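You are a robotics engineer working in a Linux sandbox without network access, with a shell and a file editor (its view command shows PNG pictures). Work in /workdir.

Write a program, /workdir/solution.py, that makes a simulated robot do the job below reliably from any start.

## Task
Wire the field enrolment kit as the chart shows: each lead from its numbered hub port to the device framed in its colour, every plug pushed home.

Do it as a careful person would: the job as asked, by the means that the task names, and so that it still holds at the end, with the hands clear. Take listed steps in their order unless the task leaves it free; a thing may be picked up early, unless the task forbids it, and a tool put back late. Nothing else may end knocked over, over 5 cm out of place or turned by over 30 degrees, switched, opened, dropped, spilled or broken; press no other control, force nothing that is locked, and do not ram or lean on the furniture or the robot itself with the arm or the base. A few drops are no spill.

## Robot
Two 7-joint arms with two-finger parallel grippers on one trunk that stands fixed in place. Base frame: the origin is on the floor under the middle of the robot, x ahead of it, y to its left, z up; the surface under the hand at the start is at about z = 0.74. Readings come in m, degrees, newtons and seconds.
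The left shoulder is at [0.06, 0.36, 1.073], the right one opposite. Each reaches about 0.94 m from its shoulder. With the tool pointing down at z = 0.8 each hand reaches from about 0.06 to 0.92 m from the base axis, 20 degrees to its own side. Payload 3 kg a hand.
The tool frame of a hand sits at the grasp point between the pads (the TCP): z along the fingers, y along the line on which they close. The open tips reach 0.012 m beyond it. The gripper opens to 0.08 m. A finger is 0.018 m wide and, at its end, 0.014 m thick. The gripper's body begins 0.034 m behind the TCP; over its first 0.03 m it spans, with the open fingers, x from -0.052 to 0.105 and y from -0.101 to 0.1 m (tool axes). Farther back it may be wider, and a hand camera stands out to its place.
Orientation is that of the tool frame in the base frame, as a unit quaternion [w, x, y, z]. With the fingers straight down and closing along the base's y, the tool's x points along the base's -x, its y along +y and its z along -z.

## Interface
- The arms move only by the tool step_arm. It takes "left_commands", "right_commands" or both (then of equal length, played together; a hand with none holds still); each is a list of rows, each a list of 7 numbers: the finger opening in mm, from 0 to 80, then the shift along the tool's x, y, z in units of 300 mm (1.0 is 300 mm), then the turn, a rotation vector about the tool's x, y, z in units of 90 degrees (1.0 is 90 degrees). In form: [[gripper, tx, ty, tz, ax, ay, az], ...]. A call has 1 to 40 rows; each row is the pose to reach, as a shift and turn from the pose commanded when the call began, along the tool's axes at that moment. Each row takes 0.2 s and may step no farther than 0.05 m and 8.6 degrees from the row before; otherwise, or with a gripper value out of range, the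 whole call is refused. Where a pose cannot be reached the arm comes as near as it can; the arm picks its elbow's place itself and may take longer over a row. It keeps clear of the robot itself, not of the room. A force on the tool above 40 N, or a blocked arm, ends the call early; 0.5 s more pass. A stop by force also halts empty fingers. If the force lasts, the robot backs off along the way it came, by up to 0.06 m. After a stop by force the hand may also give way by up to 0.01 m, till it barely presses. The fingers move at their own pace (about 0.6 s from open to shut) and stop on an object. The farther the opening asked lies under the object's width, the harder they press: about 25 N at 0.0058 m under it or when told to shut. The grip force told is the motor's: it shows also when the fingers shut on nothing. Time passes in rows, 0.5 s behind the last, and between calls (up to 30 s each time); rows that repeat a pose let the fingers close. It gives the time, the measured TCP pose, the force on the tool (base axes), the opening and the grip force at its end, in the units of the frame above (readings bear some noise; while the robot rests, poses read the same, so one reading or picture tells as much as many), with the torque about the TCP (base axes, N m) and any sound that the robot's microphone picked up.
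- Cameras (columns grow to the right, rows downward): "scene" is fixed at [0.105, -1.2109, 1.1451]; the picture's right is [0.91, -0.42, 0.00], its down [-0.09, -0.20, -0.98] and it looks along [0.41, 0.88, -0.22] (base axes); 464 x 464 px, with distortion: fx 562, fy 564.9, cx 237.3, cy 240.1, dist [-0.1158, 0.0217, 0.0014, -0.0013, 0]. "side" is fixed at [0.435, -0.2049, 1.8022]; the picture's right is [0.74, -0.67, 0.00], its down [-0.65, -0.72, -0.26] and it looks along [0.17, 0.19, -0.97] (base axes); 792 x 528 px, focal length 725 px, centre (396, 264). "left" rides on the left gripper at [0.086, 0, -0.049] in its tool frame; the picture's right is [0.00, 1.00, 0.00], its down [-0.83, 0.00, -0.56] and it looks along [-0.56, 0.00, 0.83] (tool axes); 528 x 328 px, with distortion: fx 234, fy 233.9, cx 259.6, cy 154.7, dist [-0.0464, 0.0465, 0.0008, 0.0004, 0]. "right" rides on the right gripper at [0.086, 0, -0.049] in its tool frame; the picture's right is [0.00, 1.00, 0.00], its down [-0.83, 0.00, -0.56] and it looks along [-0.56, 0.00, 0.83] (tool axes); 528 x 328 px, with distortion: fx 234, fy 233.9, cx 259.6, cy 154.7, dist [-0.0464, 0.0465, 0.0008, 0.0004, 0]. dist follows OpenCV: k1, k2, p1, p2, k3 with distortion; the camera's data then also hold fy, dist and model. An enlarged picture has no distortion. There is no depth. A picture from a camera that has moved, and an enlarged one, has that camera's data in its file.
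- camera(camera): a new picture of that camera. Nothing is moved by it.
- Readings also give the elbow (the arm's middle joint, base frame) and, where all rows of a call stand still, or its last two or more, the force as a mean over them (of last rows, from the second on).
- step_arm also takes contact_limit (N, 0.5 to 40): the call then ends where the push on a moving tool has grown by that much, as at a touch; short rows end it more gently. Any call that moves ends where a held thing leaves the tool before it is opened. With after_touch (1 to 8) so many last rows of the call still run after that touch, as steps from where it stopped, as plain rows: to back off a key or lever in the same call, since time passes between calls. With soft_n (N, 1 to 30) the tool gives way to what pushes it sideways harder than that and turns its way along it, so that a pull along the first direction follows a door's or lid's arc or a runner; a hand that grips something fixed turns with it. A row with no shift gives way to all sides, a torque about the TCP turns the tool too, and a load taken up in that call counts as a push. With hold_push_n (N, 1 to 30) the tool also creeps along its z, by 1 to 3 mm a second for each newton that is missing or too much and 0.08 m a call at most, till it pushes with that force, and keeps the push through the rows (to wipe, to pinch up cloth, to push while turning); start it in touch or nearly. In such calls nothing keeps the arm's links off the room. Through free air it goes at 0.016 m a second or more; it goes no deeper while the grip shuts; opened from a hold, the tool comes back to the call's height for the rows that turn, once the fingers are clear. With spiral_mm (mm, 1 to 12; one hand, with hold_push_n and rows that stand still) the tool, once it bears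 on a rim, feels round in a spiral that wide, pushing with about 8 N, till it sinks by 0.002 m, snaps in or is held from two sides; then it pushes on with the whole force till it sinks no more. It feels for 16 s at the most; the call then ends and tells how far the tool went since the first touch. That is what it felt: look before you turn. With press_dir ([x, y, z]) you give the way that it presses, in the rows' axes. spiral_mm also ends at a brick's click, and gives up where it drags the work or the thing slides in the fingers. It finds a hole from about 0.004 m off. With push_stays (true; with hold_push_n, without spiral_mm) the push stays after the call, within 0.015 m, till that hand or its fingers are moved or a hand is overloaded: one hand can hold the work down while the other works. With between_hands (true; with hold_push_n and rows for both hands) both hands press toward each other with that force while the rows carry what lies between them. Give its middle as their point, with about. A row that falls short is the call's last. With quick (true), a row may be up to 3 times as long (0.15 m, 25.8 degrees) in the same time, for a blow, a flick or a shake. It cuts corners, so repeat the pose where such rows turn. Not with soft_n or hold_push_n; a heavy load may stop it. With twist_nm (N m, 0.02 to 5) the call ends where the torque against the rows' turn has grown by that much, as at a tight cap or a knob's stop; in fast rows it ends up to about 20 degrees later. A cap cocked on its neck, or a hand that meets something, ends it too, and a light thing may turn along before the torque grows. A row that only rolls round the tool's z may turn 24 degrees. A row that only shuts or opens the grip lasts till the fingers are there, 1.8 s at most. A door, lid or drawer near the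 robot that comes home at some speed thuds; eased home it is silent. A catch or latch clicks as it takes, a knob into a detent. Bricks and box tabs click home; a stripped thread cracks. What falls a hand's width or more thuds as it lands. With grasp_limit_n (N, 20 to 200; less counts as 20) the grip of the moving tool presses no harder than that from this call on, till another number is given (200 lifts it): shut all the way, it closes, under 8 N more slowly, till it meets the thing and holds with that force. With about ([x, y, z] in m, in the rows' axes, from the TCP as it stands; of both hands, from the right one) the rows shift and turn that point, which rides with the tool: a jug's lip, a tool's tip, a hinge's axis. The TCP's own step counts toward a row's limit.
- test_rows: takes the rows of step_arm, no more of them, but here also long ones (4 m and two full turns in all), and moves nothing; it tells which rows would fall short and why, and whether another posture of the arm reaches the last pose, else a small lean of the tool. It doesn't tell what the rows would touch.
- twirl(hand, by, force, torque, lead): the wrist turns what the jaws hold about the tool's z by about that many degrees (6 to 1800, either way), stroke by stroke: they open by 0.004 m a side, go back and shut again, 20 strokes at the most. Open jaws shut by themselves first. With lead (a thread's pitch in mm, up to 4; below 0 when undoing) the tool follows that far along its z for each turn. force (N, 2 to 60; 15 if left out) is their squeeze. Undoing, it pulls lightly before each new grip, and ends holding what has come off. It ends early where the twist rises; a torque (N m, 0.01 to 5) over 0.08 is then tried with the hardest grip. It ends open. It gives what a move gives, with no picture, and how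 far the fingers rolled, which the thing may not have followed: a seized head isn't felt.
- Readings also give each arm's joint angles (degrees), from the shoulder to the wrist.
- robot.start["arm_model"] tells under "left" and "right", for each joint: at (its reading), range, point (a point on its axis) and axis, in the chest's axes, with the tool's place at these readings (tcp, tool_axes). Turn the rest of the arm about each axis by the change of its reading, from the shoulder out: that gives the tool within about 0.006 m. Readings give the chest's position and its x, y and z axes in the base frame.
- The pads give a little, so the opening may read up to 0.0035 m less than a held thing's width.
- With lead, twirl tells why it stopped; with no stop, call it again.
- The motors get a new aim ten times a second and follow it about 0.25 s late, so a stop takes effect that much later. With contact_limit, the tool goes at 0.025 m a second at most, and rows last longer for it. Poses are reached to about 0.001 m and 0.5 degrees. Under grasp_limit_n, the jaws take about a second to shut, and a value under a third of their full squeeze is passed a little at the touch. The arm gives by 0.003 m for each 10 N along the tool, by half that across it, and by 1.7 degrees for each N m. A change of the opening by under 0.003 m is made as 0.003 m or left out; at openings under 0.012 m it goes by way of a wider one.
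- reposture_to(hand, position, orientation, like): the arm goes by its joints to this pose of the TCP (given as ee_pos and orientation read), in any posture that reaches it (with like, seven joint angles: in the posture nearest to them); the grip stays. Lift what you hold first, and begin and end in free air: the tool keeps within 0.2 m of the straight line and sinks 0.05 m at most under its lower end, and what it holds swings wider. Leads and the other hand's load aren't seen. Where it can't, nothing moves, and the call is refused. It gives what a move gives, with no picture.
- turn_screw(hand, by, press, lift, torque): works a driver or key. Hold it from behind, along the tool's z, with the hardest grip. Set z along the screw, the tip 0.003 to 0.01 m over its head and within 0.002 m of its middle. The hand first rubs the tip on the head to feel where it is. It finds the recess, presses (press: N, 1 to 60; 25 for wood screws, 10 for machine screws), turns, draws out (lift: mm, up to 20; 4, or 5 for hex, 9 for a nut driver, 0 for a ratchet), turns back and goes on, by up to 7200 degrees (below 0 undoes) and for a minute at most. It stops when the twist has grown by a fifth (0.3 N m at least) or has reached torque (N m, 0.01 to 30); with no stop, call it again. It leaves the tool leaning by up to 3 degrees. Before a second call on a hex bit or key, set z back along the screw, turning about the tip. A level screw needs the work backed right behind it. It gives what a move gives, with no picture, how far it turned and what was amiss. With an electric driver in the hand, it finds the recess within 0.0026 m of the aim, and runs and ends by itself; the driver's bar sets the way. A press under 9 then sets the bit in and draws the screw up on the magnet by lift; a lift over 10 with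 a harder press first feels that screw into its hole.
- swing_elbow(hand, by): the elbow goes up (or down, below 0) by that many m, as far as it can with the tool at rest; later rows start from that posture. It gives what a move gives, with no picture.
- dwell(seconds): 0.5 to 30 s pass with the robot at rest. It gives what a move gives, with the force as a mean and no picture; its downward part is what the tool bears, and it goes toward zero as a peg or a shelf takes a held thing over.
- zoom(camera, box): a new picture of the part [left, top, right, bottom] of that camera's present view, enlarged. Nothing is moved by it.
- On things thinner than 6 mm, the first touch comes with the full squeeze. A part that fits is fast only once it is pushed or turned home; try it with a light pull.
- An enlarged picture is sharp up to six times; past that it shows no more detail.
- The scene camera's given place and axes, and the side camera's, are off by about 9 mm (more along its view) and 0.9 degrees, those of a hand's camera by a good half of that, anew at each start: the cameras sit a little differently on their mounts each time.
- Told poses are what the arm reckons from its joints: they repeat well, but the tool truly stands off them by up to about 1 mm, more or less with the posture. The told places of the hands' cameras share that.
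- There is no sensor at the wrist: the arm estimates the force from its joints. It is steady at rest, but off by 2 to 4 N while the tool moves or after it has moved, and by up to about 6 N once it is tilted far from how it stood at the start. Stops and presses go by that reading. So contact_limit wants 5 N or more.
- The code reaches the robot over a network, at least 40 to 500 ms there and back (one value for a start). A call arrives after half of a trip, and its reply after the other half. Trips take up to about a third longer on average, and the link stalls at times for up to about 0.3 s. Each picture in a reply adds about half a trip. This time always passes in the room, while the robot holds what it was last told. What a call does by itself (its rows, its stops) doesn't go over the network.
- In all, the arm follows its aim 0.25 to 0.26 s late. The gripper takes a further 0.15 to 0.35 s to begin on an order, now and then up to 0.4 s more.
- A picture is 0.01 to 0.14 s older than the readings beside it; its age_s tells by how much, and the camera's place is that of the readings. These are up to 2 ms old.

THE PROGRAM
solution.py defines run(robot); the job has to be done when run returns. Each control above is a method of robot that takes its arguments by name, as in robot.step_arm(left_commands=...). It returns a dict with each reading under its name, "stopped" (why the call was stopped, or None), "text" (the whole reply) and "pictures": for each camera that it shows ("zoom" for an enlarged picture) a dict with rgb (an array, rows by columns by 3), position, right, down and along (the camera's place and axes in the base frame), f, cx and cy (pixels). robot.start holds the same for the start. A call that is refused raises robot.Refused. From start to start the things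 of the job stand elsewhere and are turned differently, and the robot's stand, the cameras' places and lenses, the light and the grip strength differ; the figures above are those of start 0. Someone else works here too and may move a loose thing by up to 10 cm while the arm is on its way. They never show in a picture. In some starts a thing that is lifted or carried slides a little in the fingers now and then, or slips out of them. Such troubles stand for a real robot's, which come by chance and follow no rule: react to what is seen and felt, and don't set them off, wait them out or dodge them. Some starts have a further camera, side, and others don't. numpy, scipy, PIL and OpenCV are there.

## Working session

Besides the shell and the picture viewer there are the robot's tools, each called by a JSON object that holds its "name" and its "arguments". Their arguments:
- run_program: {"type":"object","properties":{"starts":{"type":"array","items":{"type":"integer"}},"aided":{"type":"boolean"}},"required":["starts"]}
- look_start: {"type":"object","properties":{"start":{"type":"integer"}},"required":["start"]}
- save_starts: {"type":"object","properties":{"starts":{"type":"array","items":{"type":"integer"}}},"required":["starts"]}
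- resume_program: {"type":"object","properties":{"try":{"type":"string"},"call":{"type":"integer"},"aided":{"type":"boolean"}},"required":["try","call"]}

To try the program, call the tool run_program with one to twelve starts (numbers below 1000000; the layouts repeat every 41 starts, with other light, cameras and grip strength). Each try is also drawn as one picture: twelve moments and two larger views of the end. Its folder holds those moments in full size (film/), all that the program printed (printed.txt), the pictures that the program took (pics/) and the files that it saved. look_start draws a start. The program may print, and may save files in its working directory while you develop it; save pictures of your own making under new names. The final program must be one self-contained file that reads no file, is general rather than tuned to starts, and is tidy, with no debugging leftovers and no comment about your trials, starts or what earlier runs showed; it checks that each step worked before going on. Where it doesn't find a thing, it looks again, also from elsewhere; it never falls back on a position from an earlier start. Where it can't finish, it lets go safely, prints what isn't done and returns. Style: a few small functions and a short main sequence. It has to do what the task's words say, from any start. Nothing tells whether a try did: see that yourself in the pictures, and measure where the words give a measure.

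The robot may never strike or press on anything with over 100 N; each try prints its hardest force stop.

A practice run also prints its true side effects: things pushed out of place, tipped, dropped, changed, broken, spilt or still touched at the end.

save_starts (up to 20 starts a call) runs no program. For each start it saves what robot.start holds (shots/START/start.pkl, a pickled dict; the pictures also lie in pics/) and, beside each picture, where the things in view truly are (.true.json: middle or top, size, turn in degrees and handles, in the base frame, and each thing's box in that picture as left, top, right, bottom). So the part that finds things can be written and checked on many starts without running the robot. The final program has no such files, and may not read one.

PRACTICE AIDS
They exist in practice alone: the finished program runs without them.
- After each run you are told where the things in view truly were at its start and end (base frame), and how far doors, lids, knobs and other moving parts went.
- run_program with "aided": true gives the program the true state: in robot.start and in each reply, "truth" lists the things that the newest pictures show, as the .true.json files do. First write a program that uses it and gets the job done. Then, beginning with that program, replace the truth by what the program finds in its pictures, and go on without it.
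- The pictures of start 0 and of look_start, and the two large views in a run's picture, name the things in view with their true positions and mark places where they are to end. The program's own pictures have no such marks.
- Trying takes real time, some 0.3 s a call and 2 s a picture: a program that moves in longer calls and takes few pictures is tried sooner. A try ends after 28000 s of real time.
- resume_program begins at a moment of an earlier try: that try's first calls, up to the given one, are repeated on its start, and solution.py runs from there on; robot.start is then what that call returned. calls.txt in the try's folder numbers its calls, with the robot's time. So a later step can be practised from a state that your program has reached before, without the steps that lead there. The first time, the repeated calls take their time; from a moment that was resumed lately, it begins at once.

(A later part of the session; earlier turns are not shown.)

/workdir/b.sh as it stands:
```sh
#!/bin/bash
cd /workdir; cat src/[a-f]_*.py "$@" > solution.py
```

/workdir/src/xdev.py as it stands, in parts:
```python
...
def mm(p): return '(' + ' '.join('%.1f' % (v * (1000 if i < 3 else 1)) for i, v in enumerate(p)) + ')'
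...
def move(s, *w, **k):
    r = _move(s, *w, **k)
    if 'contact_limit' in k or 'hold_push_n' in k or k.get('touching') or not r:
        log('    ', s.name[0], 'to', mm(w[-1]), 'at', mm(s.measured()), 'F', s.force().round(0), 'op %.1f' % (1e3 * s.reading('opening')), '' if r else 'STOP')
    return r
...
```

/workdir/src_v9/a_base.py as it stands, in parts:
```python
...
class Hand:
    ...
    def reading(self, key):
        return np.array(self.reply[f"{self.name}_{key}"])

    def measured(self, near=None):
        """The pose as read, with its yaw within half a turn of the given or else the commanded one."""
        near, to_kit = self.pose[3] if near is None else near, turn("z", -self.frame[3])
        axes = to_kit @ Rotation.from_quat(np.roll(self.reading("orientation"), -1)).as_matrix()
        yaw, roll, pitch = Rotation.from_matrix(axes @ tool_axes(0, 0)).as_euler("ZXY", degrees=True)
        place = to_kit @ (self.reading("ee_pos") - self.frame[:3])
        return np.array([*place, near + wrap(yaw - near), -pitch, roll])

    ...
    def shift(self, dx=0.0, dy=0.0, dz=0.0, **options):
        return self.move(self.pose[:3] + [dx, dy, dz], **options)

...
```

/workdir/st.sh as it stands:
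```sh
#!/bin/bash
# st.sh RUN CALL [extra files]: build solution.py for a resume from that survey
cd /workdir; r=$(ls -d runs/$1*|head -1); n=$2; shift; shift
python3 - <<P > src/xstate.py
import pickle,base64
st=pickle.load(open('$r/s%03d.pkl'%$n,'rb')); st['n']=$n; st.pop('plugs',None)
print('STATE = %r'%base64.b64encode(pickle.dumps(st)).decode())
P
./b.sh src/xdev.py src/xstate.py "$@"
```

```bash
cd /workdir && cat src/b_kit.py src/c_scene.py
```

```text
# ---------------------------------------------------------------- finding the kit

def match_hub(view):
    """The best match (score, x, y) of the hub's white strip with its seven ports."""
    strip = np.zeros((21, 150), np.float32)
    strip[4:17, 7:143] = 1
    for port in range(7):
        strip[9:12, 15 + 19 * port:21 + 19 * port] = 0
    ys, zs = np.arange(-0.9, 0.9, 0.002), PORT_Z + 0.002 * np.arange(-10, 11)
    matches = []
    for x in np.arange(0.35, 1.0, 0.003):
        face = np.ascontiguousarray(view.sample(mesh(x, ys, zs)).mean(2).T)
        whole = cv2.matchTemplate(face, strip, cv2.TM_CCOEFF_NORMED)[0]
        ports = cv2.matchTemplate(face[9:12, 9:-9], strip[9:12, 9:-9], cv2.TM_CCOEFF_NORMED)[0]
        scores = np.minimum(whole, ports)
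        matches.append((scores.max(), x, ys[scores.argmax() + 75]))
    return max(matches)


def find_hub(robot, hands):
    """Set both hands' frames roughly on the hub, looking from other places if the first pictures miss it."""
    best = max(match_hub(View(robot.start["pictures"][hand.name], hand.frame, hand.mount)) for hand in hands)
    for x, y in ((0.35, 0.1), (0.5, 0.1), (0.35, 0.45), (0.5, 0.45)):
        for hand, other in (hands, hands[::-1]):
            if best[0] < 0.6:
                other.park()
                hand.move([x, y * hand.side, 0.3, 0, 5, 0], hold=1)
                best = max(best, match_hub(hand.look()))
    for hand in hands:
        hand.set_frame([best[1], best[2], TABLE_Z, 0.0])
    return best[0] > 0.5


def see_ports(view):
    """The pixels of the hub's ports, as (port index, pixel) pairs: dark spots on the white strip."""
    pitch = 0.0004
    ys, zs = np.arange(-0.16, 0.16, pitch), PORT_Z + np.arange(-0.032, 0.032, pitch)
    face = cv2.GaussianBlur(view.sample(mesh(0.0, ys, zs)).mean(2), (0, 0), 0.8)
    strip = np.minimum(ndimage.grey_closing(face, (61, 1)), ndimage.grey_closing(face, (1, 33)))
    dark = (strip - face) / (strip + 5)
    labels, _ = ndimage.label(dark > 0.3)
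    found = []
    for index, box in enumerate(ndimage.find_objects(labels), 1):
        spot = labels == index
        width, height = (pitch * (side.stop - side.start) for side in box)
        if (0.005 < width < 0.019 and 0.004 < height < 0.013 and spot[box].mean() > 0.68
                and strip[spot].mean() > 0.5 * np.percentile(face, 90)):
            weight = np.clip((dark - 0.15) / 0.25, 0, 1) * ndimage.binary_dilation(spot, iterations=3)
            y, z = np.array([ys[0], zs[0]]) + pitch * np.array(ndimage.center_of_mass(weight))
            port = np.abs(PORT_Y - y).argmin()
            if abs(PORT_Y[port] - y) < 0.016 and abs(z - PORT_Z) < 0.02:
                found.append((port, view.project([0.0, y, z])))
    return found


def calibrate(hand):
    """Look at the hub from several sides and fit the kit's frame and the camera's mounting to its ports."""
    pictures, start = [], np.concatenate([hand.frame, hand.mount])
    spread = np.array([0.03, 0.03, 0.0005, 0.03, 0.006, 0.006, 0.006, 0.6, 0.6, 0.6])

    def misfit(state):
        errors = [View(picture, state[:4], state[4:]).project(mesh(0.0, PORT_Y, PORT_Z))[list(ports)] - pixels
                  for picture, ports, pixels in pictures]
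        return np.concatenate([error.ravel() / 0.4 for error in errors] + [(state - start) / spread])

    for yaw, pitch, distance in ((0, 15, 0.31), (-35, 15, 0.22), (0, 3, 0.22), (0, 27, 0.21), (35, 15, 0.22),
                                 (20, 27, 0.28), (-20, 27, 0.28)):
        pose = aim([0.0, 0.0, PORT_Z + 0.01], yaw * hand.side, pitch, distance)
        if len(pictures) < 5 and hand.spare_reach(pose) > 0 and hand.move(pose, grip=80, hold=2):
            view = hand.look([100, 30, 420, 229])
            found = see_ports(view)
            if len(found) >= 4:
                pictures.append((view.picture, *zip(*found)))
                state = optimize.least_squares(misfit, start, loss="soft_l1", x_scale=spread).x
                hand.mount = state[4:]
                hand.set_frame(state[:4])
    return len(pictures) >= 3


def chroma(rgb, table):
    """Colours against the table's: hue and strength as a complex number, and the brightness."""
    ratio = (rgb + 4) / (table + 4)
    light = ratio.mean(-1)
    red, green, blue = np.moveaxis(ratio, -1, 0)
    return ((red - blue) / 2 ** 0.5 + 1j * (2 * green - red - blue) / 6 ** 0.5) / light, light


def table_colour(view):
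    colours = view.sample(mesh(np.arange(-0.3, -0.02, 0.005), np.arange(-0.5, 0.5, 0.005), 0.0)).reshape(-1, 3)
    return np.median(colours[colours[:, 0] > 1.25 * colours[:, 2]], 0)


def name_colours(tints):
    """Give each of these tints the name of a different lead; also returns the worst mismatch."""
    known = np.array([kind.tint for kind in KINDS.values()])
    mismatch = np.abs(np.asarray(tints)[:, None] - known)
    rows, columns = optimize.linear_sum_assignment(mismatch ** 2)
    return [list(KINDS)[column] for column in columns], mismatch[rows, columns].max(initial=0)


def see_chart(view):
    """The colours of the chart's bars from the first line down, or None."""
    ys, zs = np.arange(-0.17, 0.17, 0.001), np.arange(0.30, 0.06, -0.001)
    sheet = view.sample(mesh(0.075, ys, zs) + np.outer(zs, [0.45, 0, 0]))
    paper = np.median(sheet.reshape(-1, 3), 0)
    bars = ndimage.binary_opening(np.abs(chroma(sheet, paper)[0]) > 0.25, np.ones((80, 4)))
    labels, count = ndimage.label(bars.sum(0) > 80)
    if count != len(KINDS) - 1:
        return None
    lines = np.array(ndimage.center_of_mass(bars.sum(0), labels, range(1, count + 1)))[:, 0]
    across = np.flatnonzero(bars.sum(1) > 0.5 * bars.sum(1).max())
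    spacing = np.median(np.diff(lines))
    if np.diff(lines).max() > 1.5 * spacing:
        white = lines[np.diff(lines).argmax()] + spacing
    else:
        numbers = sheet[across[-1] + 3:across[-1] + 25].mean((0, 2))
        white = min(lines[0] - spacing, lines[-1] + spacing, key=lambda line: np.interp(line, range(len(zs)), numbers))
    lines = np.clip(np.sort([*lines, white]), 0, len(zs) - 1).astype(int)
    colours = np.median(sheet[across[10:-10]][:, lines], 0)
    names, mismatch = name_colours(chroma(colours, paper * [1.2, 1.0, 0.82])[0])
    return names if mismatch < 0.45 else None


def read_chart(hand):
    for yaw, pitch, distance in ((0, 35, 0.36), (-15, 30, 0.40), (15, 40, 0.40)):
        hand.move(aim([0.13, 0.0, 0.17], yaw, pitch, distance), hold=1)
        names = see_chart(hand.look())
        if names:
            return names
    return None


def see_frames(view, side):
    """The coloured frames on the devices at one side of the hub, as (score, y, tint)."""
    pitch = 0.0005
    ys, zs = side * np.arange(0.15, 0.50, pitch), PORT_Z + np.arange(-0.024, 0.024, pitch)
    face = cv2.GaussianBlur(view.sample(mesh(0.0, ys, zs)), (0, 0), 1.0)
    shade, contrasts, colours = np.log(face + 20), [], []
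    for axis, offset, size in ((0, 35, (4, 44, 1)), (1, 25, (64, 4, 1))):
        line = ndimage.uniform_filter(shade, size)
        ridge = [line - np.roll(line, step, axis) for step in (-6, 6)]
        ridge = np.where(ridge[0] * ridge[1] > 0, (ridge[0] + ridge[1]) / 2, 0)
        contrasts += [np.roll(ridge, step, axis) for step in (-offset, offset)]
        colours += [np.roll(ndimage.uniform_filter(face, size), step, axis) for step in (-offset, offset)]
    mean = np.mean(contrasts, 0)
    strength = np.linalg.norm(mean, axis=-1)
    score = np.min(np.sum(contrasts * mean, -1), 0) / (strength + 1e-6)
    score[:, :28] = score[:, -28:] = 0
    frames = []
    for i, j in np.argwhere((score == ndimage.maximum_filter(score, (101, 101))) & (score > 0.09)):
        weight = np.maximum(strength[i - 4:i + 5, j - 4:j + 5] - 0.7 * strength[i, j], 0)
        if weight.shape == (9, 9):
            tint = chroma(np.median([colour[i, j] for colour in colours], 0), table_colour(view))[0]
            frames.append((score[i, j], ys[i] + side * pitch * (ndimage.center_of_mass(weight)[0] - 4), tint))
    return frames


def nearest_hand(hands, pose):
    """The hand that reaches this pose best; the others make way."""
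    hand = max(hands, key=lambda each: each.spare_reach(pose))
    return take_turn(hands, hand)


def take_turn(hands, hand):
    for other in hands:
        if other is not hand:
            other.park()
    return hand


def find_devices(hands):
    """The y of each colour's device socket, or None."""
    frames = []
    for yaw, pitch, distance in ((0, 18, 0.23), (0, 28, 0.28), (15, 22, 0.26)):
        for side in (1, -1):
            pose = aim([0.0, 0.31 * side, 0.05], yaw * side, pitch, distance)
            hand = nearest_hand(hands, pose)
            hand.move(pose, hold=2)
            frames += see_frames(hand.look([80, 5, 440, 229]), side)
        found = {}
        for _, y, tint in sorted(frames, key=lambda frame: -frame[0]):
            if len(found) < len(KINDS) and all(abs(y - known) > 0.06 for known in found):
                found[y] = tint
        names, mismatch = name_colours(list(found.values()))
        if len(found) == len(KINDS) and mismatch < 0.5:
            return dict(zip(names, found))
    return None

# ---------------------------------------------------------------- seeing the leads

def nearest_colour(tint, centre):
    """The index in KINDS of the vivid colour that lies in the same direction from this centre as a tint, or -1."""
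    turns = np.stack([np.abs(np.angle((tint - centre) * np.conj(kind.tint - centre))) if name != "white"
                      else np.full(tint.shape, np.inf) for name, kind in KINDS.items()])
    return np.where(turns.min(0) < 0.6, turns.argmin(0), -1)


def lead_masks(top, table):
    """For each colour, how surely (0 to 1) each pixel of a top view shows that lead."""
    tint, light = chroma(top, table)
    white, strength = KINDS["white"].tint, np.abs(tint)
    bare = ((strength < 0.16) & (light > 0.3)).astype(np.float32)[..., None]
    share = cv2.blur(bare, (51, 51))
    faint, bright = chroma(top, (cv2.blur(top * bare, (51, 51)) + 0.02 * table) / (share[..., None] + 0.02))
    # A thin cord's tint is mixed with the table's, and that of a plug's glossy top with white.
    plain = np.where(light > 0.15, nearest_colour(tint, 0), -1)
    vivid = (strength > 0.17) | ((faint.real > 0.05) & (faint.imag < -0.02) & (bright > 0.95))
    glossy = np.where((light > 0.3) & vivid & (np.abs(tint - white) > 0.2), nearest_colour(tint, white), -1)
    masks = {name: cv2.morphologyEx(np.uint8(glossy == index), cv2.MORPH_OPEN, np.ones((7, 7)))
             for index, name in enumerate(KINDS)}
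    plain[np.any(list(masks.values()), 0)] = -1
    for index, (name, kind) in enumerate(KINDS.items()):
        masks[name] = np.maximum(masks[name], np.clip((strength / abs(kind.tint) - 0.4) / 0.3, 0, 1) * (plain == index))
    masks["white"] = (np.clip((-faint.real - 0.06) / 0.07, 0, 1) * np.clip((bright - 0.85) / 0.25, 0, 1)
                      * (strength < 0.48) * (np.abs(tint.imag) < 0.11) * (share > 0.2))
    return masks


def along(plug, forward, sideways):
    """Points (x, y) given ahead of and to the left of a plug's middle."""
    cos, sin = direction(plug.heading)
    return np.stack([plug.x + forward * cos - sideways * sin, plug.y + forward * sin + sideways * cos], -1)


class Scene:
    """A map of the table in front of the kit, in millimetres: a mask for each lead, and the loose plugs."""

    def __init__(self, xs=(-0.34, -0.002), ys=(-0.61, 0.61)):
        self.points = mesh(np.arange(*xs, 0.001), np.arange(*ys, 0.001), 0.0055)
        self.masks = {name: np.zeros(self.points.shape[:2], np.float32) for name in KINDS}
        self.seen_from = np.full(self.points.shape[:2], np.inf)
        self.plugs = []

    def read(self, mask, points):
        index = np.moveaxis((points - self.points[0, 0, :2]) / 0.001, -1, 0)
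        return ndimage.map_coordinates(mask, index, order=1)

    def others(self, *colours):
        """The mask of all the leads but these."""
        return np.max([mask * (name not in colours) for name, mask in self.masks.items()], 0)

    def without(self, plug):
        rest = copy.copy(self)
        rest.plugs = [other for other in self.plugs if other != plug]
        return rest

    def add(self, view):
        top = view.sample(self.points)
        visible = ndimage.minimum_filter(top.sum(2), 5) > 0
        distance = np.where(visible, np.linalg.norm(self.points - view.origin, axis=-1), np.inf)
        closer, self.seen_from = distance < self.seen_from, np.minimum(distance, self.seen_from)
        for name, mask in lead_masks(top, table_colour(view)).items():
            mask = (mask * visible).astype(np.float32)
            self.masks[name][closer] = mask[closer]
            self.plugs += self.find_plugs(name, mask, view)
        kept = []
        for plug in sorted(self.plugs, key=lambda each: -each.score):
            if all(np.hypot(plug.x - other.x, plug.y - other.y) > (0.024 if plug.colour == other.colour else 0.008)
                   for other in kept):
                kept.append(plug)
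        self.plugs = kept
        return self

    def find_plugs(self, colour, mask, view):
        bulk = cv2.GaussianBlur(mask, (0, 0), 4.0)
        peaks = np.argwhere((bulk == cv2.dilate(bulk, np.ones((21, 21)))) & (bulk > 0.55))
        peaks = sorted(peaks, key=lambda peak: -bulk[tuple(peak)])[:8]
        kind = KINDS[colour]
        plugs = [self.fit_plug(colour, mask, view, *self.points[tuple(peak)][:2], *section)
                 for peak in peaks for section in ((kind.width, kind.height), (kind.height, kind.width))]
        return [plug for plug in plugs if plug.score > 0.6 and margin(plug.x, plug.y) > 0]

    def fit_plug(self, colour, mask, view, x, y, width, height):
        """Fit the outline of a plug's body, with the cord leaving it at the back, to a lead's mask."""
        slant = (np.array([x, y]) - view.origin[:2]) / view.origin[2]
        smear, unit, heading = slant * (height / 2 - 0.001), np.linspace(-1, 1, 5), 0.0
        for reach, swing, count in ((0.009, 180, 37), (0.003, 12, 9), (0.001, 3, 7)):
            shifts = np.linspace(-reach, reach, 7)
            trials = mesh(x + shifts, y + shifts, heading + np.linspace(-swing, swing, count)).reshape(-1, 3)
            plugs = Plug(colour, *trials.T[..., None], 0)
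            cos, sin = direction(plugs.heading)
            long = HALF_BODY + np.abs(smear[0] * cos + smear[1] * sin)
            wide = width / 2 + np.abs(smear[1] * cos - smear[0] * sin)

            def mean(forward, sideways):
                return self.read(mask, along(plugs, forward, sideways)).mean(1)

            def edges(gap):
                ends = np.array([-0.36, 0.36]) * width
                return (mean(0.011 * unit, wide + gap) + mean(0.011 * unit, -wide - gap)
                        + 0.4 * mean(long + gap, ends) + mean(-long - gap, ends)) / 3.4

            boot = mean(-long - 0.004 + 0.002 * unit, 0.0) - mean(long + 0.004 + 0.002 * unit, 0.0)
            cord = mean(-0.030 + 0.008 * unit, 0.0) - mean(0.034 + 0.006 * unit, 0.0)
            scores = (0.55 * edges(-0.0015) + 0.25 * mean(0.012 * unit, 0.0) - 0.6 * edges(0.002)
                      + 0.05 * boot + 0.14 * cord + 0.01 * np.sign(y) * sin[:, 0])
            farther = mean(-0.052, np.linspace(-0.015, 0.015, 11)) - mean(0.052, np.linspace(-0.015, 0.015, 11))
            best = np.argmax(scores + 0.3 * farther)
            x, y, heading = trials[best]
        return Plug(colour, *([x, y] - slant * (height / 2 - self.points[0, 0, 2])), wrap(heading), scores[best])

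    def overhang(self, colour):
        """Stand-ins for a plug that hangs over the table's edge: the place where its cord leaves the table, if any."""
        seen = self.points[self.masks[colour] > 0.5][:, :2]
        seen = seen[margin(*seen.T) > 0]
        rim = seen[margin(*seen.T) < 0.008]
        if len(rim) < 20:
            return []
        place = rim[np.argsort(rim.sum(1))[len(rim) // 2]]
        outward = place - seen[np.linalg.norm(seen - place, axis=1) < 0.05].mean(0)
        return [Plug(colour, *place, bearing(outward), UNSEEN)]

    def beside(self, colour, other):
        """The length over which two leads run side by side."""
        return 0.001 * (cv2.dilate(self.masks[colour], np.ones((9, 9))) * self.masks[other] > 0.3).any(0).sum()

    def trace(self, plug, length=0.16):
        """Points every 4 mm along the cord behind a plug."""
        points, heading = [along(plug, -0.024, 0.0)], plug.heading + 180
        across = np.linspace(-0.006, 0.006, 13)
        while len(points) * 0.004 < length:
            ahead = Plug(plug.colour, *points[-1], heading, 0)
            weight = self.read(self.masks[plug.colour], along(ahead, 0.004, across))
            offset = weight @ across / (weight.sum() + 0.5)
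            points.append(along(ahead, 0.004, offset))
            heading += 0.3 * np.degrees(offset / 0.004)
        return np.array(points)

    def lies_on(self, upper, lower):
        """Whether a plug, or the cord close behind it, lies across the end of another lead."""
        first, second = (np.vstack([along(plug, np.arange(-0.02, 0.022, 0.004), 0.0), self.trace(plug, 0.12)])
                         for plug in (upper, lower))
        gaps = np.linalg.norm(first[:, None] - second, axis=-1)
        i, j = np.unravel_index(gaps.argmin(), gaps.shape)
        meeting = (first[[i]] + second[[j]]) / 2
        shown = [self.read(self.masks[plug.colour], meeting)[0] for plug in (upper, lower)]
        return gaps[i, j] < 0.004 and shown[0] > shown[1]


def sees_plug_in(view, colour, y):
    """Whether a plug of this colour stands out from the socket at y."""
    kind = KINDS[colour]
    top = mesh(np.linspace(-0.027, -0.009, 10), y + np.linspace(-0.3, 0.3, 5) * kind.width, PORT_Z + kind.height / 2)
    tint, light = chroma(view.sample(top), table_colour(view))
    alike = (np.abs(tint - kind.tint) < 0.33) & (light > (0.9 if colour == "white" else 0.42))
    return np.sum(alike.mean(1) > 0.7) >= 4


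def see_gap(view, colour, y):
    """How far the front edge of the plug in the socket at y stands from the kit's face."""
    kind, xs = KINDS[colour], np.arange(-0.016, 0.003, 0.0001)
    top = view.sample(mesh(xs, y + np.linspace(-0.2, 0.2, 5) * kind.width, PORT_Z + kind.height / 2)).mean(1)
    unlike = np.linalg.norm(top - np.median(top[:40], 0), axis=1)
    return -xs[np.argmax(unlike[12:] - unlike[:-12]) + 6]


def edge_contrast(view, points, step):
    """How sharply (0 to 1) the colour changes across these points, in the direction of the step."""
    sides = np.array([view.sample(points + step), view.sample(points - step)])
    change = np.log((sides[0] + 12) / (sides[1] + 12)) * (sides.sum(-1, keepdims=True) > 0).all(0)
    size = np.linalg.norm(change - 0.6 * change.mean(-1, keepdims=True), axis=-1)
    return np.minimum(size / 0.25, 0.85) + 0.15 * size / (size + 0.3)


def see_held(view, pivot, middle, kind):
    """By how much a held plug sits higher (m) and tips its nose up (degrees) about a pivot than it should."""
    view.rgb = cv2.GaussianBlur(view.rgb, (0, 0), 1.2)
    trials = mesh(np.arange(-0.007, 0.007, 0.00025), [-0.0012, 0.0, 0.0012], np.arange(-24, 60)).reshape(-1, 3)
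    lift, aside, tilt = trials.T
    (cos, sin), offset = direction(tilt), middle - pivot

    def line(forward, up):
        x, z = offset[0] + forward, offset[2] + up
        points = pivot + np.stack([x * cos - z * sin, aside, x * sin + z * cos + lift], -1)
        return points[:, None] + mesh(0.0, kind.width * np.array([-0.38, -0.31, 0.31, 0.38]), 0.0)

    def hues(points):
        shades = np.log(12 + view.sample(points))
        return shades - shades.mean(-1, keepdims=True)

    # The plug shows from the lower edge of its back to the far edge of its top, unless the top is turned away.
    slope = np.radians(tilt) + np.arctan2(view.origin[2] - pivot[2], pivot[0] - view.origin[0])
    back, high, step = 0.0008 - HALF_BODY, kind.height / 2 - 0.0003, np.array([0, 0, 0.0005])
    hidden = slope < 0.03
    far, top = np.where(hidden, back, -back), high - 0.001 * hidden
    edges = edge_contrast(view, line(far, high), step) + edge_contrast(view, line(back, -high), step)
    inside = hues(np.hstack([line(far, high - 0.001), line((far + back) / 2, top), line(back, top), line(back, 0),
                             line(back, 0.001 - high)]))
    mottle = np.linalg.norm(inside.std(1), axis=-1)
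    own, above = inside.mean(1), hues(line(far, high + 0.0012)).mean(1)
    spill = (slope < 0.1) * np.clip((own * above).sum(1) / ((own * own).sum(1) + 0.1) - 0.15, 0, 0.4)
    best = np.argmax(edges.mean(1) - 2 * mottle - 2 * spill - 0.05 * hidden - 0.007 * np.abs(tilt) - 25 * np.abs(lift))
    return lift[best], tilt[best]
```

```bash
cd /workdir && cat sm.py lg.sh ed.py && ls runs | tail -30 && W=200 ./lg.sh 029_start46 485 505
```

```text
#!/usr/bin/env python3
"""sm.py run [colour filter]: one line per attempt"""
import sys,re,glob
flt=sys.argv[2:] 
for r in sorted(glob.glob('runs/%s'%sys.argv[1]) or glob.glob('runs/%s*'%sys.argv[1])):
    if not glob.glob(r+'/log.txt'): continue
    out=[];cur=None
    for l in open(r+'/log.txt'):
        m=re.match(r'\[(\d+) t=(\d+) r=(\d+)\] (.*)',l)
        if not m: continue
        n,t,rr,x=m.groups(); x=x.strip()
        o=re.search(r'op (\S+)',x)
        if o: op=o[1]
        if x.startswith('handle'):
            a=re.match(r'handle (\S+ \S+ \S+) (\S+)\) (\w+) (\w) \(.*\) (b\S+ s\S+ c\S+) ?(\w*)',x); cur=['%s %s) %s %s'%(n,a[1],a[3][:3],a[6][:1])]; out.append(cur)
        elif x.startswith('reseat'): cur=[n+' '+x]; out.append(cur)
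        elif cur is None: continue
        elif x.startswith('look_closely -> None'): cur.append('GONE')
        elif x.startswith('look_closely') and 'SURVEY' in x: cur.append('NOLOOK')
        elif x.startswith('pick -> MISS'): cur.append('MISS'+op)
        elif x.startswith('pick -> ok'): cur.append('op'+op)
        elif x.startswith('pick '): a=x.split(); cur.append('%s p%.0f %s %s'%(a[1],float(a[6]),a[8],a[9])); op='-'
        elif x.startswith('see_held'): cur.append('h'+x.split('lift ')[1].replace(' tilt ','/'))
        elif x.startswith('plug_in ->'): cur.append('IN' if 'True' in x else 'FAIL')
        elif x.startswith('free_spot') and 'dry' not in x: cur.append('lay'+re.search(r'\((-\S+ \S+ \S+)',x)[1].replace(' ',',')+('(side)' if 'True' in x else ''))
        elif x.startswith('roll_flat'): cur.append('rolled%.0f'%(1e3*float(x.split('->')[1])))
        elif x.startswith('>') and 'pop' in x: cur.append('POP')
        elif x.startswith('>') and ('force' in x or 'blocked' in x): cur.append('FORCE')
        elif x.startswith('>') and ('left the' in x or 'slip' in x or 'thud' in x): cur.append('SLIP')
        elif x.startswith('>') and 'out of reach' in x and 'reach' not in cur: cur.append('reach')
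    print('==',r,len(out),'attempts; real',rr,'s')
    for c in out:
        if not flt or any(f in ' '.join(c) for f in flt): print('  ',' '.join(c))
#!/bin/bash
# lg.sh RUN [from to]: condensed log
cd /workdir; for r in $([ -d runs/$1 ] && echo runs/$1 || ls -d runs/$1*); do [ -d $r ] || continue; echo "== $r"; awk -F'[[ ]' -v a=${2:-0} -v b=${3:-99999} '!/^\[/ || ($2>=a && $2<=b)' $([ -f $r/log.txt ] && echo $r/log.txt || echo $r/printed.txt) | sed -E 's/ t=[0-9]+ r=([0-9]+)\]/ \1]/; s/\.0([ )])/\1/g; s/ +/ /g' | cut -c1-${W:-230}; done
def sub(f,a,b,n=1):
    f='src/'+{'a':'a_base','b':'b_kit','c':'c_scene','d':'d_act','e':'e_plan','x':'xdev'}[f]+'.py'
    s=open(f).read(); assert s.count(a)>=1,(f,a); assert n==0 or s.count(a)==n,(s.count(a),a); open(f,'w').write(s.replace(a,b))
def func(f,name,text):
    "replace a top-level function/class or a method"
    import re
    f='src/'+{'a':'a_base','b':'b_kit','c':'c_scene','d':'d_act','e':'e_plan','x':'xdev'}[f]+'.py'
    L=open(f).read().split('\n')
    i=[k for k,l in enumerate(L) if re.match(r'\s*(def|class) %s\b'%name,l)]; assert len(i)==1,(name,i); i=i[0]
    ind=len(L[i])-len(L[i].lstrip()); j=i+1
    while j<len(L) and (not L[j].strip() or len(L[j])-len(L[j].lstrip())>ind): j+=1
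    while not L[j-1].strip(): j-=1
    L[i:j]=text.strip('\n').split('\n') if text.strip() else []
    open(f,'w').write('\n'.join(L))
027_start22
027_start37
027_start7
027_start8
028_start15
028_start17
028_start19
028_start20
028_start23
028_start24
028_start26
028_start27
028_start29
028_start30
028_start31
028_start32
029_start33
029_start34
029_start35
029_start36
029_start41
029_start42
029_start44
029_start45
029_start46
029_start52
029_start60
029_start68
030_start33
031_start46
== runs/029_start46
[486 2456] unwind right J[32,18,-74,126,22,51,-55] J[0,-22,0,141,0,61,0]
[491 2470] survey -> 8: blu(-82 -490 -56 0.96) whi(-145 -438 -86 0.85)
[491 2470] work_order -> gre
[491 2470] handle gre(-216 -237 -105 0.91) hub l (-214.1 -231.5 17.8 -105 14 0) b6 s0 c0.39 
[493 2477] look_closely -> gre(-214 -239 -105 0.94)
[493 2477] pick l (-212.8 -233.5 17.8 -105 14 0) b6 s0 c0.48
[496 2487] l to (-212.8 -233.5 17.8 -105 14 0) at (-212.6 -233.3 18.7 -104.6 14.1 -0.2) F [ 0. -3. 2.] op 22 
[497 2499] > stopped in row 1 (left hand): the force on the tool passed its limit at 176 N (the readings are from after the stop); the commanded pose is now the me
[497 2499] l to (-212.7 -233.4 18.2) at (-212.7 -234 18.9 -104.6 14.1 -0.3) F [-1. -3. 1.] op 19.4 STOP
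[497 2499] pick -> ok
[497 2499] lay_down gre(-214 -239 -105 0.94)
[497 2500] free_spot -> ('gre(-181 -282 -83 0.00)', False)
[498 2551] l to (-181.8 -276.3 48.9 -82.5 14.1 0) at (-182 -276.2 49.4 -82.4 14.3 0.3) F [-2. 0. 1.] op 16.3 
[499 2570] l to (-181.9 -276.3 18.9) at (-181.5 -276.1 20 -82.4 14.4 0.3) F [-1. -1. -0.] op 16.3 
```

```bash
cd /workdir && grep -H -B2 -A1 "passed its limit at" runs/02[2-9]*/log.txt | grep -v "^--" | sed -E 's/ t=[0-9]+ r=([0-9]+)\]/]/; s/ +/ /g; s/runs\///; s/\/log.txt//; s/\(the readings.*//; s/stopped in row//; s/the force on the tool passed its limit//' | cut -c1-170 | head -120
```

```text
024_start1-[749] l to (-237.9 -183.4 16.9) at (-237.7 -183.6 16.9 -121.4 13.8 0.2) F [ 0. -2. 3.] op 0.0 
024_start1-[749] roll_flat -> 0.0
024_start1:[752] >  12 (left hand):  at 62 N 
024_start1-[752] l to (-254.6 751.7 233.5 0.0 0.0 0.0) at (-239.2 179.4 180.6 -74.8 10.0 -0.0) F [ 4. -9. -3.] op 26.3 STOP
024_start1:[755] >  5 (left hand):  at 51 N 
024_start1-[755] l to (-239.2 179.4 270.0 0.0 0.0 0.0) at (-235.0 161.6 197.7 -58.4 9.0 -0.9) F [ 8. -13. -7.] op 26.0 STOP
024_start1-[756] unwind left J[-54,15,79,143,-14,29,-39] J[-6,3,35,140,8,30,-36]
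024_start1:[757] >  4 (left hand):  at 57 N 
024_start1-[757] l to (-165.0 250.0 280.0 0.0 -15.0 0.0) at (-217.8 159.2 205.7 -50.5 5.4 -2.8) F [ 3. -11. -3.] op 79.5 STOP
024_start1-[758] > heard: pop
024_start1-[759] unwind left J[-5,5,33,135,3,37,-25] J[-2,0,32,128,-1,52,31]
024_start1:[762] >  6 (left hand):  at 48 N 
024_start1-[762] l to (-254.6 751.7 233.5 0.0 0.0 0.0) at (-187.1 356.0 257.6 -1.2 -10.3 -3.8) F [ 5. -23. -6.] op 77.3 STOP
024_start1-[770] survey -> 3: ora(-10 363 61 0.76)
024_start1-[770] handle pur(-224 292 93 0.99) hub r (-223.8 280.7 15.6 93.0 24.0 0.0) b11 s0 c0.14 
024_start1:[771] >  4 (left hand):  at 62 N 
024_start1-[771] l to (-254.6 751.7 233.5 0.0 0.0 0.0) at (-128.9 386.9 200.9 -0.9 -12.7 -2.3) F [ 4. -24. -5.] op 77.0 STOP
024_start1-[778] pick -> MISS
024_start1-[782] unwind left J[8,10,8,112,2,73,16] J[9,-4,9,133,1,51,18]
024_start1:[787] >  6 (left hand):  at 49 N 
024_start1-[787] l to (-254.6 751.7 233.5 0.0 0.0 0.0) at (-187.6 361.4 255.8 -1.6 -10.2 -4.1) F [ 6. -24. -8.] op 77.0 STOP
024_start1-[829] l to (-259.1 -279.8 46.5 -119.1 13.9 0.0) at (-144.1 61.5 46.5 -115.9 13.7 3.5) F [5. 3. 1.] op 10.9 STOP
024_start1-[830] l to (-144.1 61.5 16.5) at (-144.6 62.0 18.3 -116.0 14.2 3.4) F [5. 2. 3.] op 10.9 
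024_start1:[833] >  4 (left hand):  at 41 N 
024_start1-[833] l to (-165.0 250.0 280.0 0.0 -15.0 0.0) at (-137.8 85.8 113.1 -108.5 12.2 0.3) F [ 9. 5. -4.] op 35.0 STOP
024_start1:[834] >  3 (left hand):  at 45 N 
024_start1-[834] l to (-200.0 85.8 270.0 0.0 0.0 0.0) at (-136.1 97.1 135.9 -104.7 11.0 -1.3) F [ 6. 3. -4.] op 36.4 STOP
024_start16-[329] r to (-19.2) at (-24.0 197.0 53.4 -0.6 13.8 -0.0) F [-17. -8. 2.] op 16.0 
024_start16-[330] r to (-16.7) at (-21.1 197.1 52.8 -0.4 13.7 -0.1) F [-18. -8. 2.] op 16.0 
024_start16:[331] >  3 (right hand):  at 43 N 
024_start16-[331] r to (-12.6) at (-20.9 197.2 52.8 -0.5 13.4 -0.4) F [-8. -7. 2.] op 16.0 STOP
024_start16-[332] > heard: snap
024_start16:[332] >  3 (right hand):  at 45 N 
024_start16-[332] r to (-11.5) at (-19.8 197.4 52.2 -0.7 13.0 -0.8) F [-3. -5. 1.] op 16.0 STOP
024_start25-[293] l to (-260.6 507.3 14.4) at (-260.9 507.6 14.5 -61.7 14.2 0.0) F [1. 2. 0.] op 10.3 
024_start25-[297] l to (-241.3 517.8 16.8) at (-241.5 517.9 17.1 -61.7 14.2 0.0) F [-0. 2. 3.] op 46.4 
024_start25:[298] >  1 (left hand):  at 40 N 
024_start25-[298] l to (-241.4 517.8 16.9) at (-241.8 517.8 16.8 -61.7 14.3 -0.2) F [-0. 2. 2.] op 0.0 STOP
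024_start39-[502] pick -> ok
024_start39-[502] plug_in ('red', 'device')
024_start39:[503] >  8 (left hand):  at 48 N 
024_start39-[503] l to (-53.0 360.1 52.6 0.0 13.9 0.0) at (-152.5 315.3 64.9 3.3 15.9 -1.7) F [ 6. -7. -1.] op 11.2 STOP
025_start12-[470] r to (-117.5 -387.0 44.5 80.0 14.1 0.0) at (-114.6 -304.0 44.2 78.6 14.6 0.1) F [2. 5. 1.] op 16.2 STOP
025_start12-[471] r to (-114.6 -304.0 14.5) at (-113.8 -303.6 28.1 78.7 14.3 -0.1) F [-1. 3. 2.] op 16.2 STOP
025_start12:[476] >  4 (right hand):  at 53 N 
025_start12-[476] r to (-165.0 -250.0 280.0 0.0 -15.0 0.0) at (-122.3 -275.5 131.1 68.4 10.3 2.6) F [ 4. 11. -7.] op 31.6 STOP
025_start12-[477] > heard: pop
025_start12:[477] >  4 (right hand):  at 54 N 
025_start12-[477] r to (-200.0 -275.5 270.0 0.0 0.0 0.0) at (-133.0 -265.6 157.5 61.8 10.0 3.3) F [-2. 1. 1.] op 31.6 STOP
025_start12:[478] > stopped (right hand):  at 52 N 
025_start12-[478] unwind right J[-18,28,25,117,-2,36,-63] J[-14,9,21,128,-1,41,-34]
025_start12-[522] r to (-215.6 -300.9 44.2 80.0 13.8 0.0) at (-192.8 -269.0 45.1 78.9 14.1 -0.6) F [ 4. 6. -0.] op 2.9 STOP
025_start12-[523] r to (-192.8 -269.0 14.2) at (-191.1 -267.7 20.8 79.1 14.3 -0.5) F [3. 4. 1.] op 2.9 STOP
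025_start12:[528] >  4 (right hand):  at 52 N 
025_start12-[528] r to (-165.0 -250.0 280.0 0.0 -15.0 0.0) at (-176.0 -254.6 137.7 68.6 10.9 0.1) F [ 9. 6. -5.] op 16.8 STOP
025_start19-[558] pick -> ok
025_start19-[558] plug_in ('orange', 'hub')
025_start19:[559] >  6 (right hand):  at 50 N 
025_start19-[559] r to (-55.0 76.0 58.3 0.0 32.3 0.0) at (-95.2 -35.2 53.8 1.9 32.0 -3.0) F [ 1. -9. -1.] op 15.9 STOP
025_start19-[603] pick -> ok
025_start19-[603] plug_in ('orange', 'hub')
025_start19:[604] >  6 (left hand):  at 54 N 
025_start19-[604] l to (-52.0 76.0 56.0 0.0 13.9 0.0) at (-97.7 -19.3 65.7 2.3 15.1 -1.8) F [ 2. -6. -0.] op 2.3 STOP
025_start2-[314] lay_down whi(-27 -338 -101 0.85)
025_start2-[314] free_spot -> ('(-126.4 -328.5 21.0 -10.0 25.0 0.0)', False)
025_start2:[315] >  1 (right hand):  at 57 N 
025_start2-[315] r to (-126.4 -328.5 51.0 -10.0 25.0 0.0) at (-37.2 -333.4 21.4 -15.8 25.0 -0.0) F [ 2. -0. -2.] op 0.0 STOP
025_start37-[546] > right hand out of reach, approached as far as the arm can: row 1 (row 1: joint 7 at its end (1 is at the shoulder); short by 0.032 m and 0.0 degrees)
025_start37-[547] > right hand out of reach, approached as far as the arm can: row 1 (row 1: joint 7 at its end (1 is at the shoulder); short by 0.039 m and 0.0 degrees)
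025_start37:[548] > stopped (right hand):  at 55 N 
025_start37-[548] unwind right J[-40,41,62,149,-90,48,-208] J[-25,20,41,145,-58,53,-134]
025_start37:[549] >  3 (right hand):  at 58 N 
025_start37-[549] r to (-165.0 -250.0 280.0 0.0 -15.0 0.0) at (-99.7 -242.3 98.5 -155.0 16.3 27.2) F [ 4. 16. -7.] op 76.8 STOP
025_start37-[681] r to (-124.7 -347.0 51.0 17.0 14.0 0.0) at (-115.4 -270.3 50.8 16.2 14.3 0.2) F [2. 6. 0.] op 28.9 STOP
025_start37-[682] r to (-115.4 -270.3 21.0) at (-115.9 -270.3 21.4 16.1 14.3 -0.0) F [2. 7. 2.] op 28.9 
025_start37:[687] >  3 (right hand):  at 59 N 
025_start37-[687] r to (-165.0 -250.0 280.0 0.0 -15.0 0.0) at (-93.9 -252.4 109.9 17.1 12.6 -1.2) F [ 3. 12. -7.] op 71.1 STOP
025_start37:[688] >  3 (right hand):  at 49 N 
025_start37-[688] r to (-200.0 -252.4 270.0 0.0 0.0 0.0) at (-98.1 -242.7 139.1 19.5 11.8 0.8) F [ 3. 12. -11.] op 72.6 STOP
025_start37-[689] > heard: pop
025_start37:[689] > stopped (right hand):  at 47 N 
025_start37-[689] unwind right J[-1,0,12,166,10,1,-17] J[5,-9,5,160,17,22,-21]
025_start6-[45] free_spot -> ('(-217.2 384.0 14.9 88.0 14.0 0.0)', False)
025_start6-[46] l to (-217.2 384.0 44.9 88.0 14.0 0.0) at (-216.6 384.1 44.5 88.0 13.9 0.0) F [ 0. -0. 0.] op 10.9 
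025_start6:[47] >  8 (left hand):  at 40 N 
025_start6-[47] l to (-217.0 384.1 14.9) at (-216.4 384.1 14.9 88.0 13.9 0.0) F [0. 0. 0.] op 10.9 STOP
025_start6-[132] l to (-14.3) at (-21.2 37.2 51.0 2.2 10.3 -0.3) F [-37. 6. 4.] op 15.8 
025_start6-[133] > heard: snap
025_start6:[133] >  2 (left hand):  at 41 N 
025_start6-[133] l to (-12.7) at (-20.0 37.5 50.7 2.2 10.3 -0.3) F [-3. 2. 3.] op 15.8 STOP
025_start7-[669] > left hand out of reach, approached as far as the arm can: row 1 (row 1: joint 7 at its end (1 is at the shoulder); short by 0.025 m and 0.0 degrees)
025_start7-[670] > left hand out of reach, approached as far as the arm can: row 1 (row 1: joint 7 at its end (1 is at the shoulder); short by 0.032 m and 0.0 degrees)
025_start7:[671] > stopped (left hand):  at 49 N 
025_start7-[671] unwind left J[-39,63,70,131,-89,70,-209] J[-34,54,63,131,-81,68,-186]
025_start7:[672] >  5 (left hand):  at 58 N 
025_start7-[672] l to (-165.0 250.0 280.0 0.0 -15.0 0.0) at (-200.5 55.2 121.1 84.6 18.4 -2.6) F [ 14. -8. -14.] op 80.2 STOP
026_start2-[115] r to (-125.8 -456.7 19.0 15.0 34.0 0.0) at (-125.3 -456.2 19.0 14.9 33.7 -0.3) F [1. 0. 0.] op 49.0 
026_start2-[116] r to (-125.6 -456.5 19.0) at (-125.4 -456.3 19.1 14.9 33.7 -0.3) F [ 1. -1. 0.] op 28.5 
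026_start2:[117] >  12 (right hand):  at 131 N 
026_start2-[117] r to (-106.5 -451.5 22.0 15.0 -40.0 0.0) at (-107.6 -451.9 25.1 14.5 -34.2 0.0) F [-3. 2. 0.] op 28.8 STOP
026_start2:[118] >  2 (right hand):  at 59 N 
026_start2-[118] r to (-107.6 -451.9 18.1) at (-107.0 -452.0 23.3 14.5 -34.1 0.0) F [ 1. 0. -2.] op 28.8 STOP
027_start12-[182] r to (-11.7) at (-19.1 78.8 54.0 -0.7 20.0 -0.8) F [-33. -8. 5.] op 15.7 
027_start12-[183] r to (-9.7) at (-18.0 78.8 53.7 -0.7 19.9 -0.9) F [-36. -6. 6.] op 15.7 
027_start12:[184] >  2 (right hand):  at 43 N 
027_start12-[184] r to (-8.0) at (-19.4 79.3 53.1 -1.0 19.5 -1.2) F [-12. -2. 5.] op 15.7 STOP
027_start15-[494] r to (-182.5 109.7 67.6 32.0 13.9 0.0) at (-182.7 109.4 66.8 32.2 14.0 0.1) F [-1. 1. 0.] op 2.2 
027_start15-[495] r to (-182.6 109.6 17.6) at (-183.2 109.7 17.6 32.2 14.0 0.1) F [-3. 0. -0.] op 2.2 
027_start15:[498] >  14 (right hand):  at 50 N 
027_start15-[498] r to (-154.6 -749.9 232.9 0.0 0.0 0.0) at (-163.4 -293.2 185.9 15.4 8.3 0.0) F [ 4. 15. -6.] op 16.6 STOP
027_start17-[465] pick -> ok
027_start17-[465] plug_in ('orange', 'device')
027_start17:[466] >  12 (left hand):  at 43 N 
027_start17-[466] l to (-56.0 197.6 49.7 0.0 13.9 0.0) at (-134.4 146.9 64.6 19.1 14.9 -0.8) F [-2. 3. -1.] op 0.0 STOP
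027_start18-[630] r to (-208.0 24.0 64.5 90.3 14.2 0.0) at (-207.2 24.3 65.9 90.0 14.4 -0.1) F [-1. -3. 1.] op 12.2 
027_start18-[631] r to (-207.7 24.1 14.5) at (-207.1 24.2 15.4 89.9 14.2 -0.1) F [-0. -3. 2.] op 12.2 
027_start18:[635] >  4 (right hand):  at 40 N 
027_start18-[635] r to (-216.7 36.6 21.3 0.2 34.0 0.0) at (-216.2 36.8 27.8 0.1 33.8 0.2) F [-1. -2. 3.] op 53.1 STOP
027_start19-[151] r to (-20.5) at (-20.5 -114.1 48.4 -0.2 13.9 0.3) F [ 1. 1. -0.] op 14.3 
027_start19-[153] plug_in -> True
```

```bash
cd /workdir && grep -H -B1 -A1 "passed its limit at" runs/02[789]*/log.txt | grep -v "^--" | sed -E 's/ t=[0-9]+ r=([0-9]+)\]/]/; s/ +/ /g; s/runs\///; s/\/log.txt//; s/\(the readings.*//; s/stopped in row//; s/the force on the tool passed its limit//' | cut -c1-150 | tail -n +14 | head -90; echo; grep -h -o "passed its limit at [0-9]*" runs/0*/log.txt | awk '{print $5}' | sort -n | tail -12 | tr '\n' ' '
```

```text
027_start19:[154] >  4 (right hand):  at 60 N 
027_start19-[154] r to (-165.0 -250.0 280.0 0.0 -15.0 0.0) at (-71.8 -117.8 157.4 1.1 8.5 2.7) F [ 4. 11. -7.] op 49.9 STOP
027_start19:[155] >  4 (right hand):  at 49 N 
027_start19-[155] r to (-200.0 -117.8 270.0 0.0 0.0 0.0) at (-100.3 -97.9 178.7 1.6 7.9 4.6) F [ 3. 7. -4.] op 70.7 STOP
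027_start22-[58] pick l (-136.2 161.0 17.8 89.0 14.0 0.0) b10 s0 c0.41
027_start22:[61] >  5 (left hand):  at 40 N 
027_start22-[61] l to (-136.2 161.0 17.8 89.0 14.0 0.0) at (-136.5 160.5 19.7 88.9 14.1 -0.1) F [ 1. -1. 2.] op 21.6 STOP
027_start22-[591] l to (-14.8) at (-21.4 358.3 52.2 1.7 13.1 2.7) F [-33. -3. 7.] op 11.0 
027_start22:[592] >  2 (left hand):  at 42 N 
027_start22-[592] l to (-12.9) at (-21.3 358.3 52.1 1.6 13.1 2.8) F [-3. -4. 2.] op 11.0 STOP
027_start7-[395] l to (-208.4 278.0 45.6 87.0 23.1 0.0) at (-208.8 277.6 46.1 87.1 23.1 0.0) F [-1. -1. -2.] op 11.4 
027_start7:[396] >  8 (left hand):  at 40 N 
027_start7-[396] l to (-208.5 277.8 15.6) at (-208.5 278.2 15.8 87.1 23.1 0.0) F [-2. 1. -1.] op 11.4 STOP
027_start7-[553] l to (-229.2 -191.7 17.8 -138.0 14.0 0.0) at (-228.7 -191.7 24.2 -138.1 14.0 -0.1) F [-0. 2. 1.] op 21.7 STOP
027_start7:[554] >  2 (left hand):  at 40 N 
027_start7-[554] l to (-228.7 -191.7 24.2) at (-228.5 -191.2 24.8 -138.1 13.9 -0.3) F [1. 4. 1.] op 0.0 STOP
028_start20-[82] pick r (-156.0 -257.1 20.2 1.0 14.0 0.0) b0 s90 c1.00
028_start20:[85] >  4 (right hand):  at 40 N 
028_start20-[85] r to (-156.0 -257.1 20.2 1.0 14.0 0.0) at (-155.9 -257.9 21.1 1.1 14.0 -0.0) F [-1. -1. 1.] op 36.7 STOP
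028_start27-[716] l to (-143.3 187.1 18.2) at (-143.1 186.9 18.2 106.3 13.8 -0.3) F [-0. -3. 0.] op 10.3 
028_start27:[719] >  13 (left hand):  at 50 N 
028_start27-[719] l to (-165.0 250.0 280.0 0.0 -15.0 0.0) at (-152.5 218.8 212.9 33.4 -5.8 -2.3) F [ 3. -5. -7.] op 74.7 STOP
028_start27-[783] plug_in ('yellow', 'hub')
028_start27:[784] >  13 (left hand):  at 60 N 
028_start27-[784] l to (-52.0 -38.0 49.6 0.0 14.3 0.0) at (-109.8 35.3 59.8 14.8 15.7 1.4) F [ 4. 4. -2.] op 16.1 STOP
028_start29-[421] l to (-14.6) at (-23.0 -76.4 52.5 -0.3 10.7 1.4) F [-30. 7. 6.] op 20.0 
028_start29:[422] >  2 (left hand):  at 41 N 
028_start29-[422] l to (-13.6) at (-22.9 -76.5 52.6 -0.2 10.7 1.5) F [-4. -1. 1.] op 20.0 STOP
028_start29:[423] >  4 (left hand):  at 42 N 
028_start29-[423] l to (-12.9) at (-20.8 -76.4 52.8 0.4 10.1 1.6) F [-1. 4. 2.] op 20.0 STOP
028_start29:[424] >  4 (left hand):  at 49 N 
028_start29-[424] l to (-10.5) at (-19.2 -76.5 53.2 0.9 9.4 1.5) F [ 1. -2. -2.] op 20.0 STOP
028_start29:[425] >  4 (left hand):  at 48 N 
028_start29-[425] l to (-8.6) at (-18.0 -76.8 53.8 1.3 8.3 2.0) F [-4. 2. 2.] op 20.0 STOP
029_start46-[496] l to (-212.8 -233.5 17.8 -105.0 14.0 0.0) at (-212.6 -233.3 18.7 -104.6 14.1 -0.2) F [ 0. -3. 2.] op 22.0 
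029_start46:[497] >  1 (left hand):  at 176 N 
029_start46-[497] l to (-212.7 -233.4 18.2) at (-212.7 -234.0 18.9 -104.6 14.1 -0.3) F [-1. -3. 1.] op 19.4 STOP
029_start60-[541] > head pan, tilt: [8.1, 46.6]
029_start60:[541] > stopped (left hand):  at 52 N 
029_start60-[541] unwind left J[30,38,4,97,162,-33,-133] J[20,27,5,119,124,-11,-114]

57 58 58 59 59 60 60 60 62 62 131 176 
```

```bash
cd /workdir && cat > src/xexp.py <<'E'
DZ, OPT, REP = 0.0, {'grasp_limit_n': 60}, 3
def experiment(job):
    h = job.hands[0]; h.grip = 22; rng = np.random.default_rng(1)
    base = np.array([-0.2128, -0.2335, 0.0178 + DZ, -105, 14, 0])
    for k in range(REP):
        pose = base + (k > 0) * np.array([rng.uniform(-.0012, .0012), 0, rng.uniform(-.0007, .0007), 0, 0, 0])
        if k: h.move(pose + [0, 0, .008, 0, 0, 0], grip=22, hold=1)
        h.move(pose, step=0.004, contact_limit=7)
        t = h.reply['t']
        h.shift(grip=0, hold=1, touching=True, **OPT)
        print('close', h.reply['t'] - t, h.reading('opening'), h.reading('grasp_force'), h.reply['stopped'], mm(h.measured()))
        h.shift(grip=22, hold=2)
E
./st.sh 029_start46 491 src/xexp.py
```

```text
(no output)
```

{"name": "resume_program", "arguments": {"try": "029_start46", "call": 495}}

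```text
start 46: the program ran to its end; ended at 1244 s after 11 calls; force stops 0; side effects: ek blue lead is still touched; ek purple lead is still touched; picture: runs/032_start46/film.png
truly, at the start (base frame, m): red lead middle [0.577, 0.173, 0.743]; red plug middle [0.556, 0.445, 0.746], turned 5.0 degrees; red plug middle [0.598, -0.099, 0.746], turned -176.0 degrees; green lead middle [0.55, 0.018, 0.743]; green plug middle [0.538, 0.287, 0.745], turned -7.0 degrees; green plug middle [0.547, -0.252, 0.745], turned 179.0 degrees; orange lead middle [0.726, 0.023, 0.743]; orange plug middle [0.774, 0.29, 0.746], turned -4.0 degrees; orange plug middle [0.687, -0.244, 0.745], turned -175.0 degrees; yellow lead middle [0.639, 0.115, 0.743]; yellow plug middle [0.636, 0.388, 0.745], turned 0.0 degrees; yellow plug middle [0.641, -0.157, 0.745], turned -180.0 degrees; white lead middle [0.688, 0.102, 0.743]; white plug middle [0.679, 0.37, 0.745], turned 2.0 degrees; white plug middle [0.73, -0.162, 0.745], turned 180.0 degrees; blue lead middle [0.755, 0.173, 0.743]
truly, at the end (base frame, m): red lead middle [0.595, 0.361, 0.75]; red plug middle [0.56, 0.612, 0.746], turned -3.0 degrees; red plug middle [0.77, 0.214, 0.78], turned -90.0 degrees; green lead middle [0.623, 0.101, 0.744]; green plug middle [0.537, 0.337, 0.745], turned 38.0 degrees; green plug middle [0.566, -0.144, 0.747], turned 162.0 degrees; orange lead middle [0.66, 0.36, 0.75]; orange plug middle [0.685, 0.62, 0.745], turned -4.0 degrees; orange plug middle [0.769, 0.176, 0.78], turned -90.0 degrees; yellow lead middle [0.615, -0.118, 0.748]; yellow plug middle [0.769, 0.062, 0.78], turned -89.0 degrees; yellow plug middle [0.57, -0.378, 0.745], turned 178.0 degrees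; white lead middle [0.655, -0.069, 0.75]; white plug middle [0.769, 0.138, 0.78], turned -89.0 degrees; white plug middle [0.638, -0.336, 0.745], turned -178.0 degrees; blue lead middle [0.634, -0.165, 0.751]
close 1.7999999999999545 0.0172 28.2 None (-211.9 -233.4 18.4 -104.9 14.1 -0.1)
close 1.300000000000182 0.016 29.1 None (-213.9 -233.8 19.0 -105.2 14.2 -0.2)
close 1.599999999999909 0.016 29.4 None (-213.6 -233.2 18.1 -104.9 13.8 -0.0)
```

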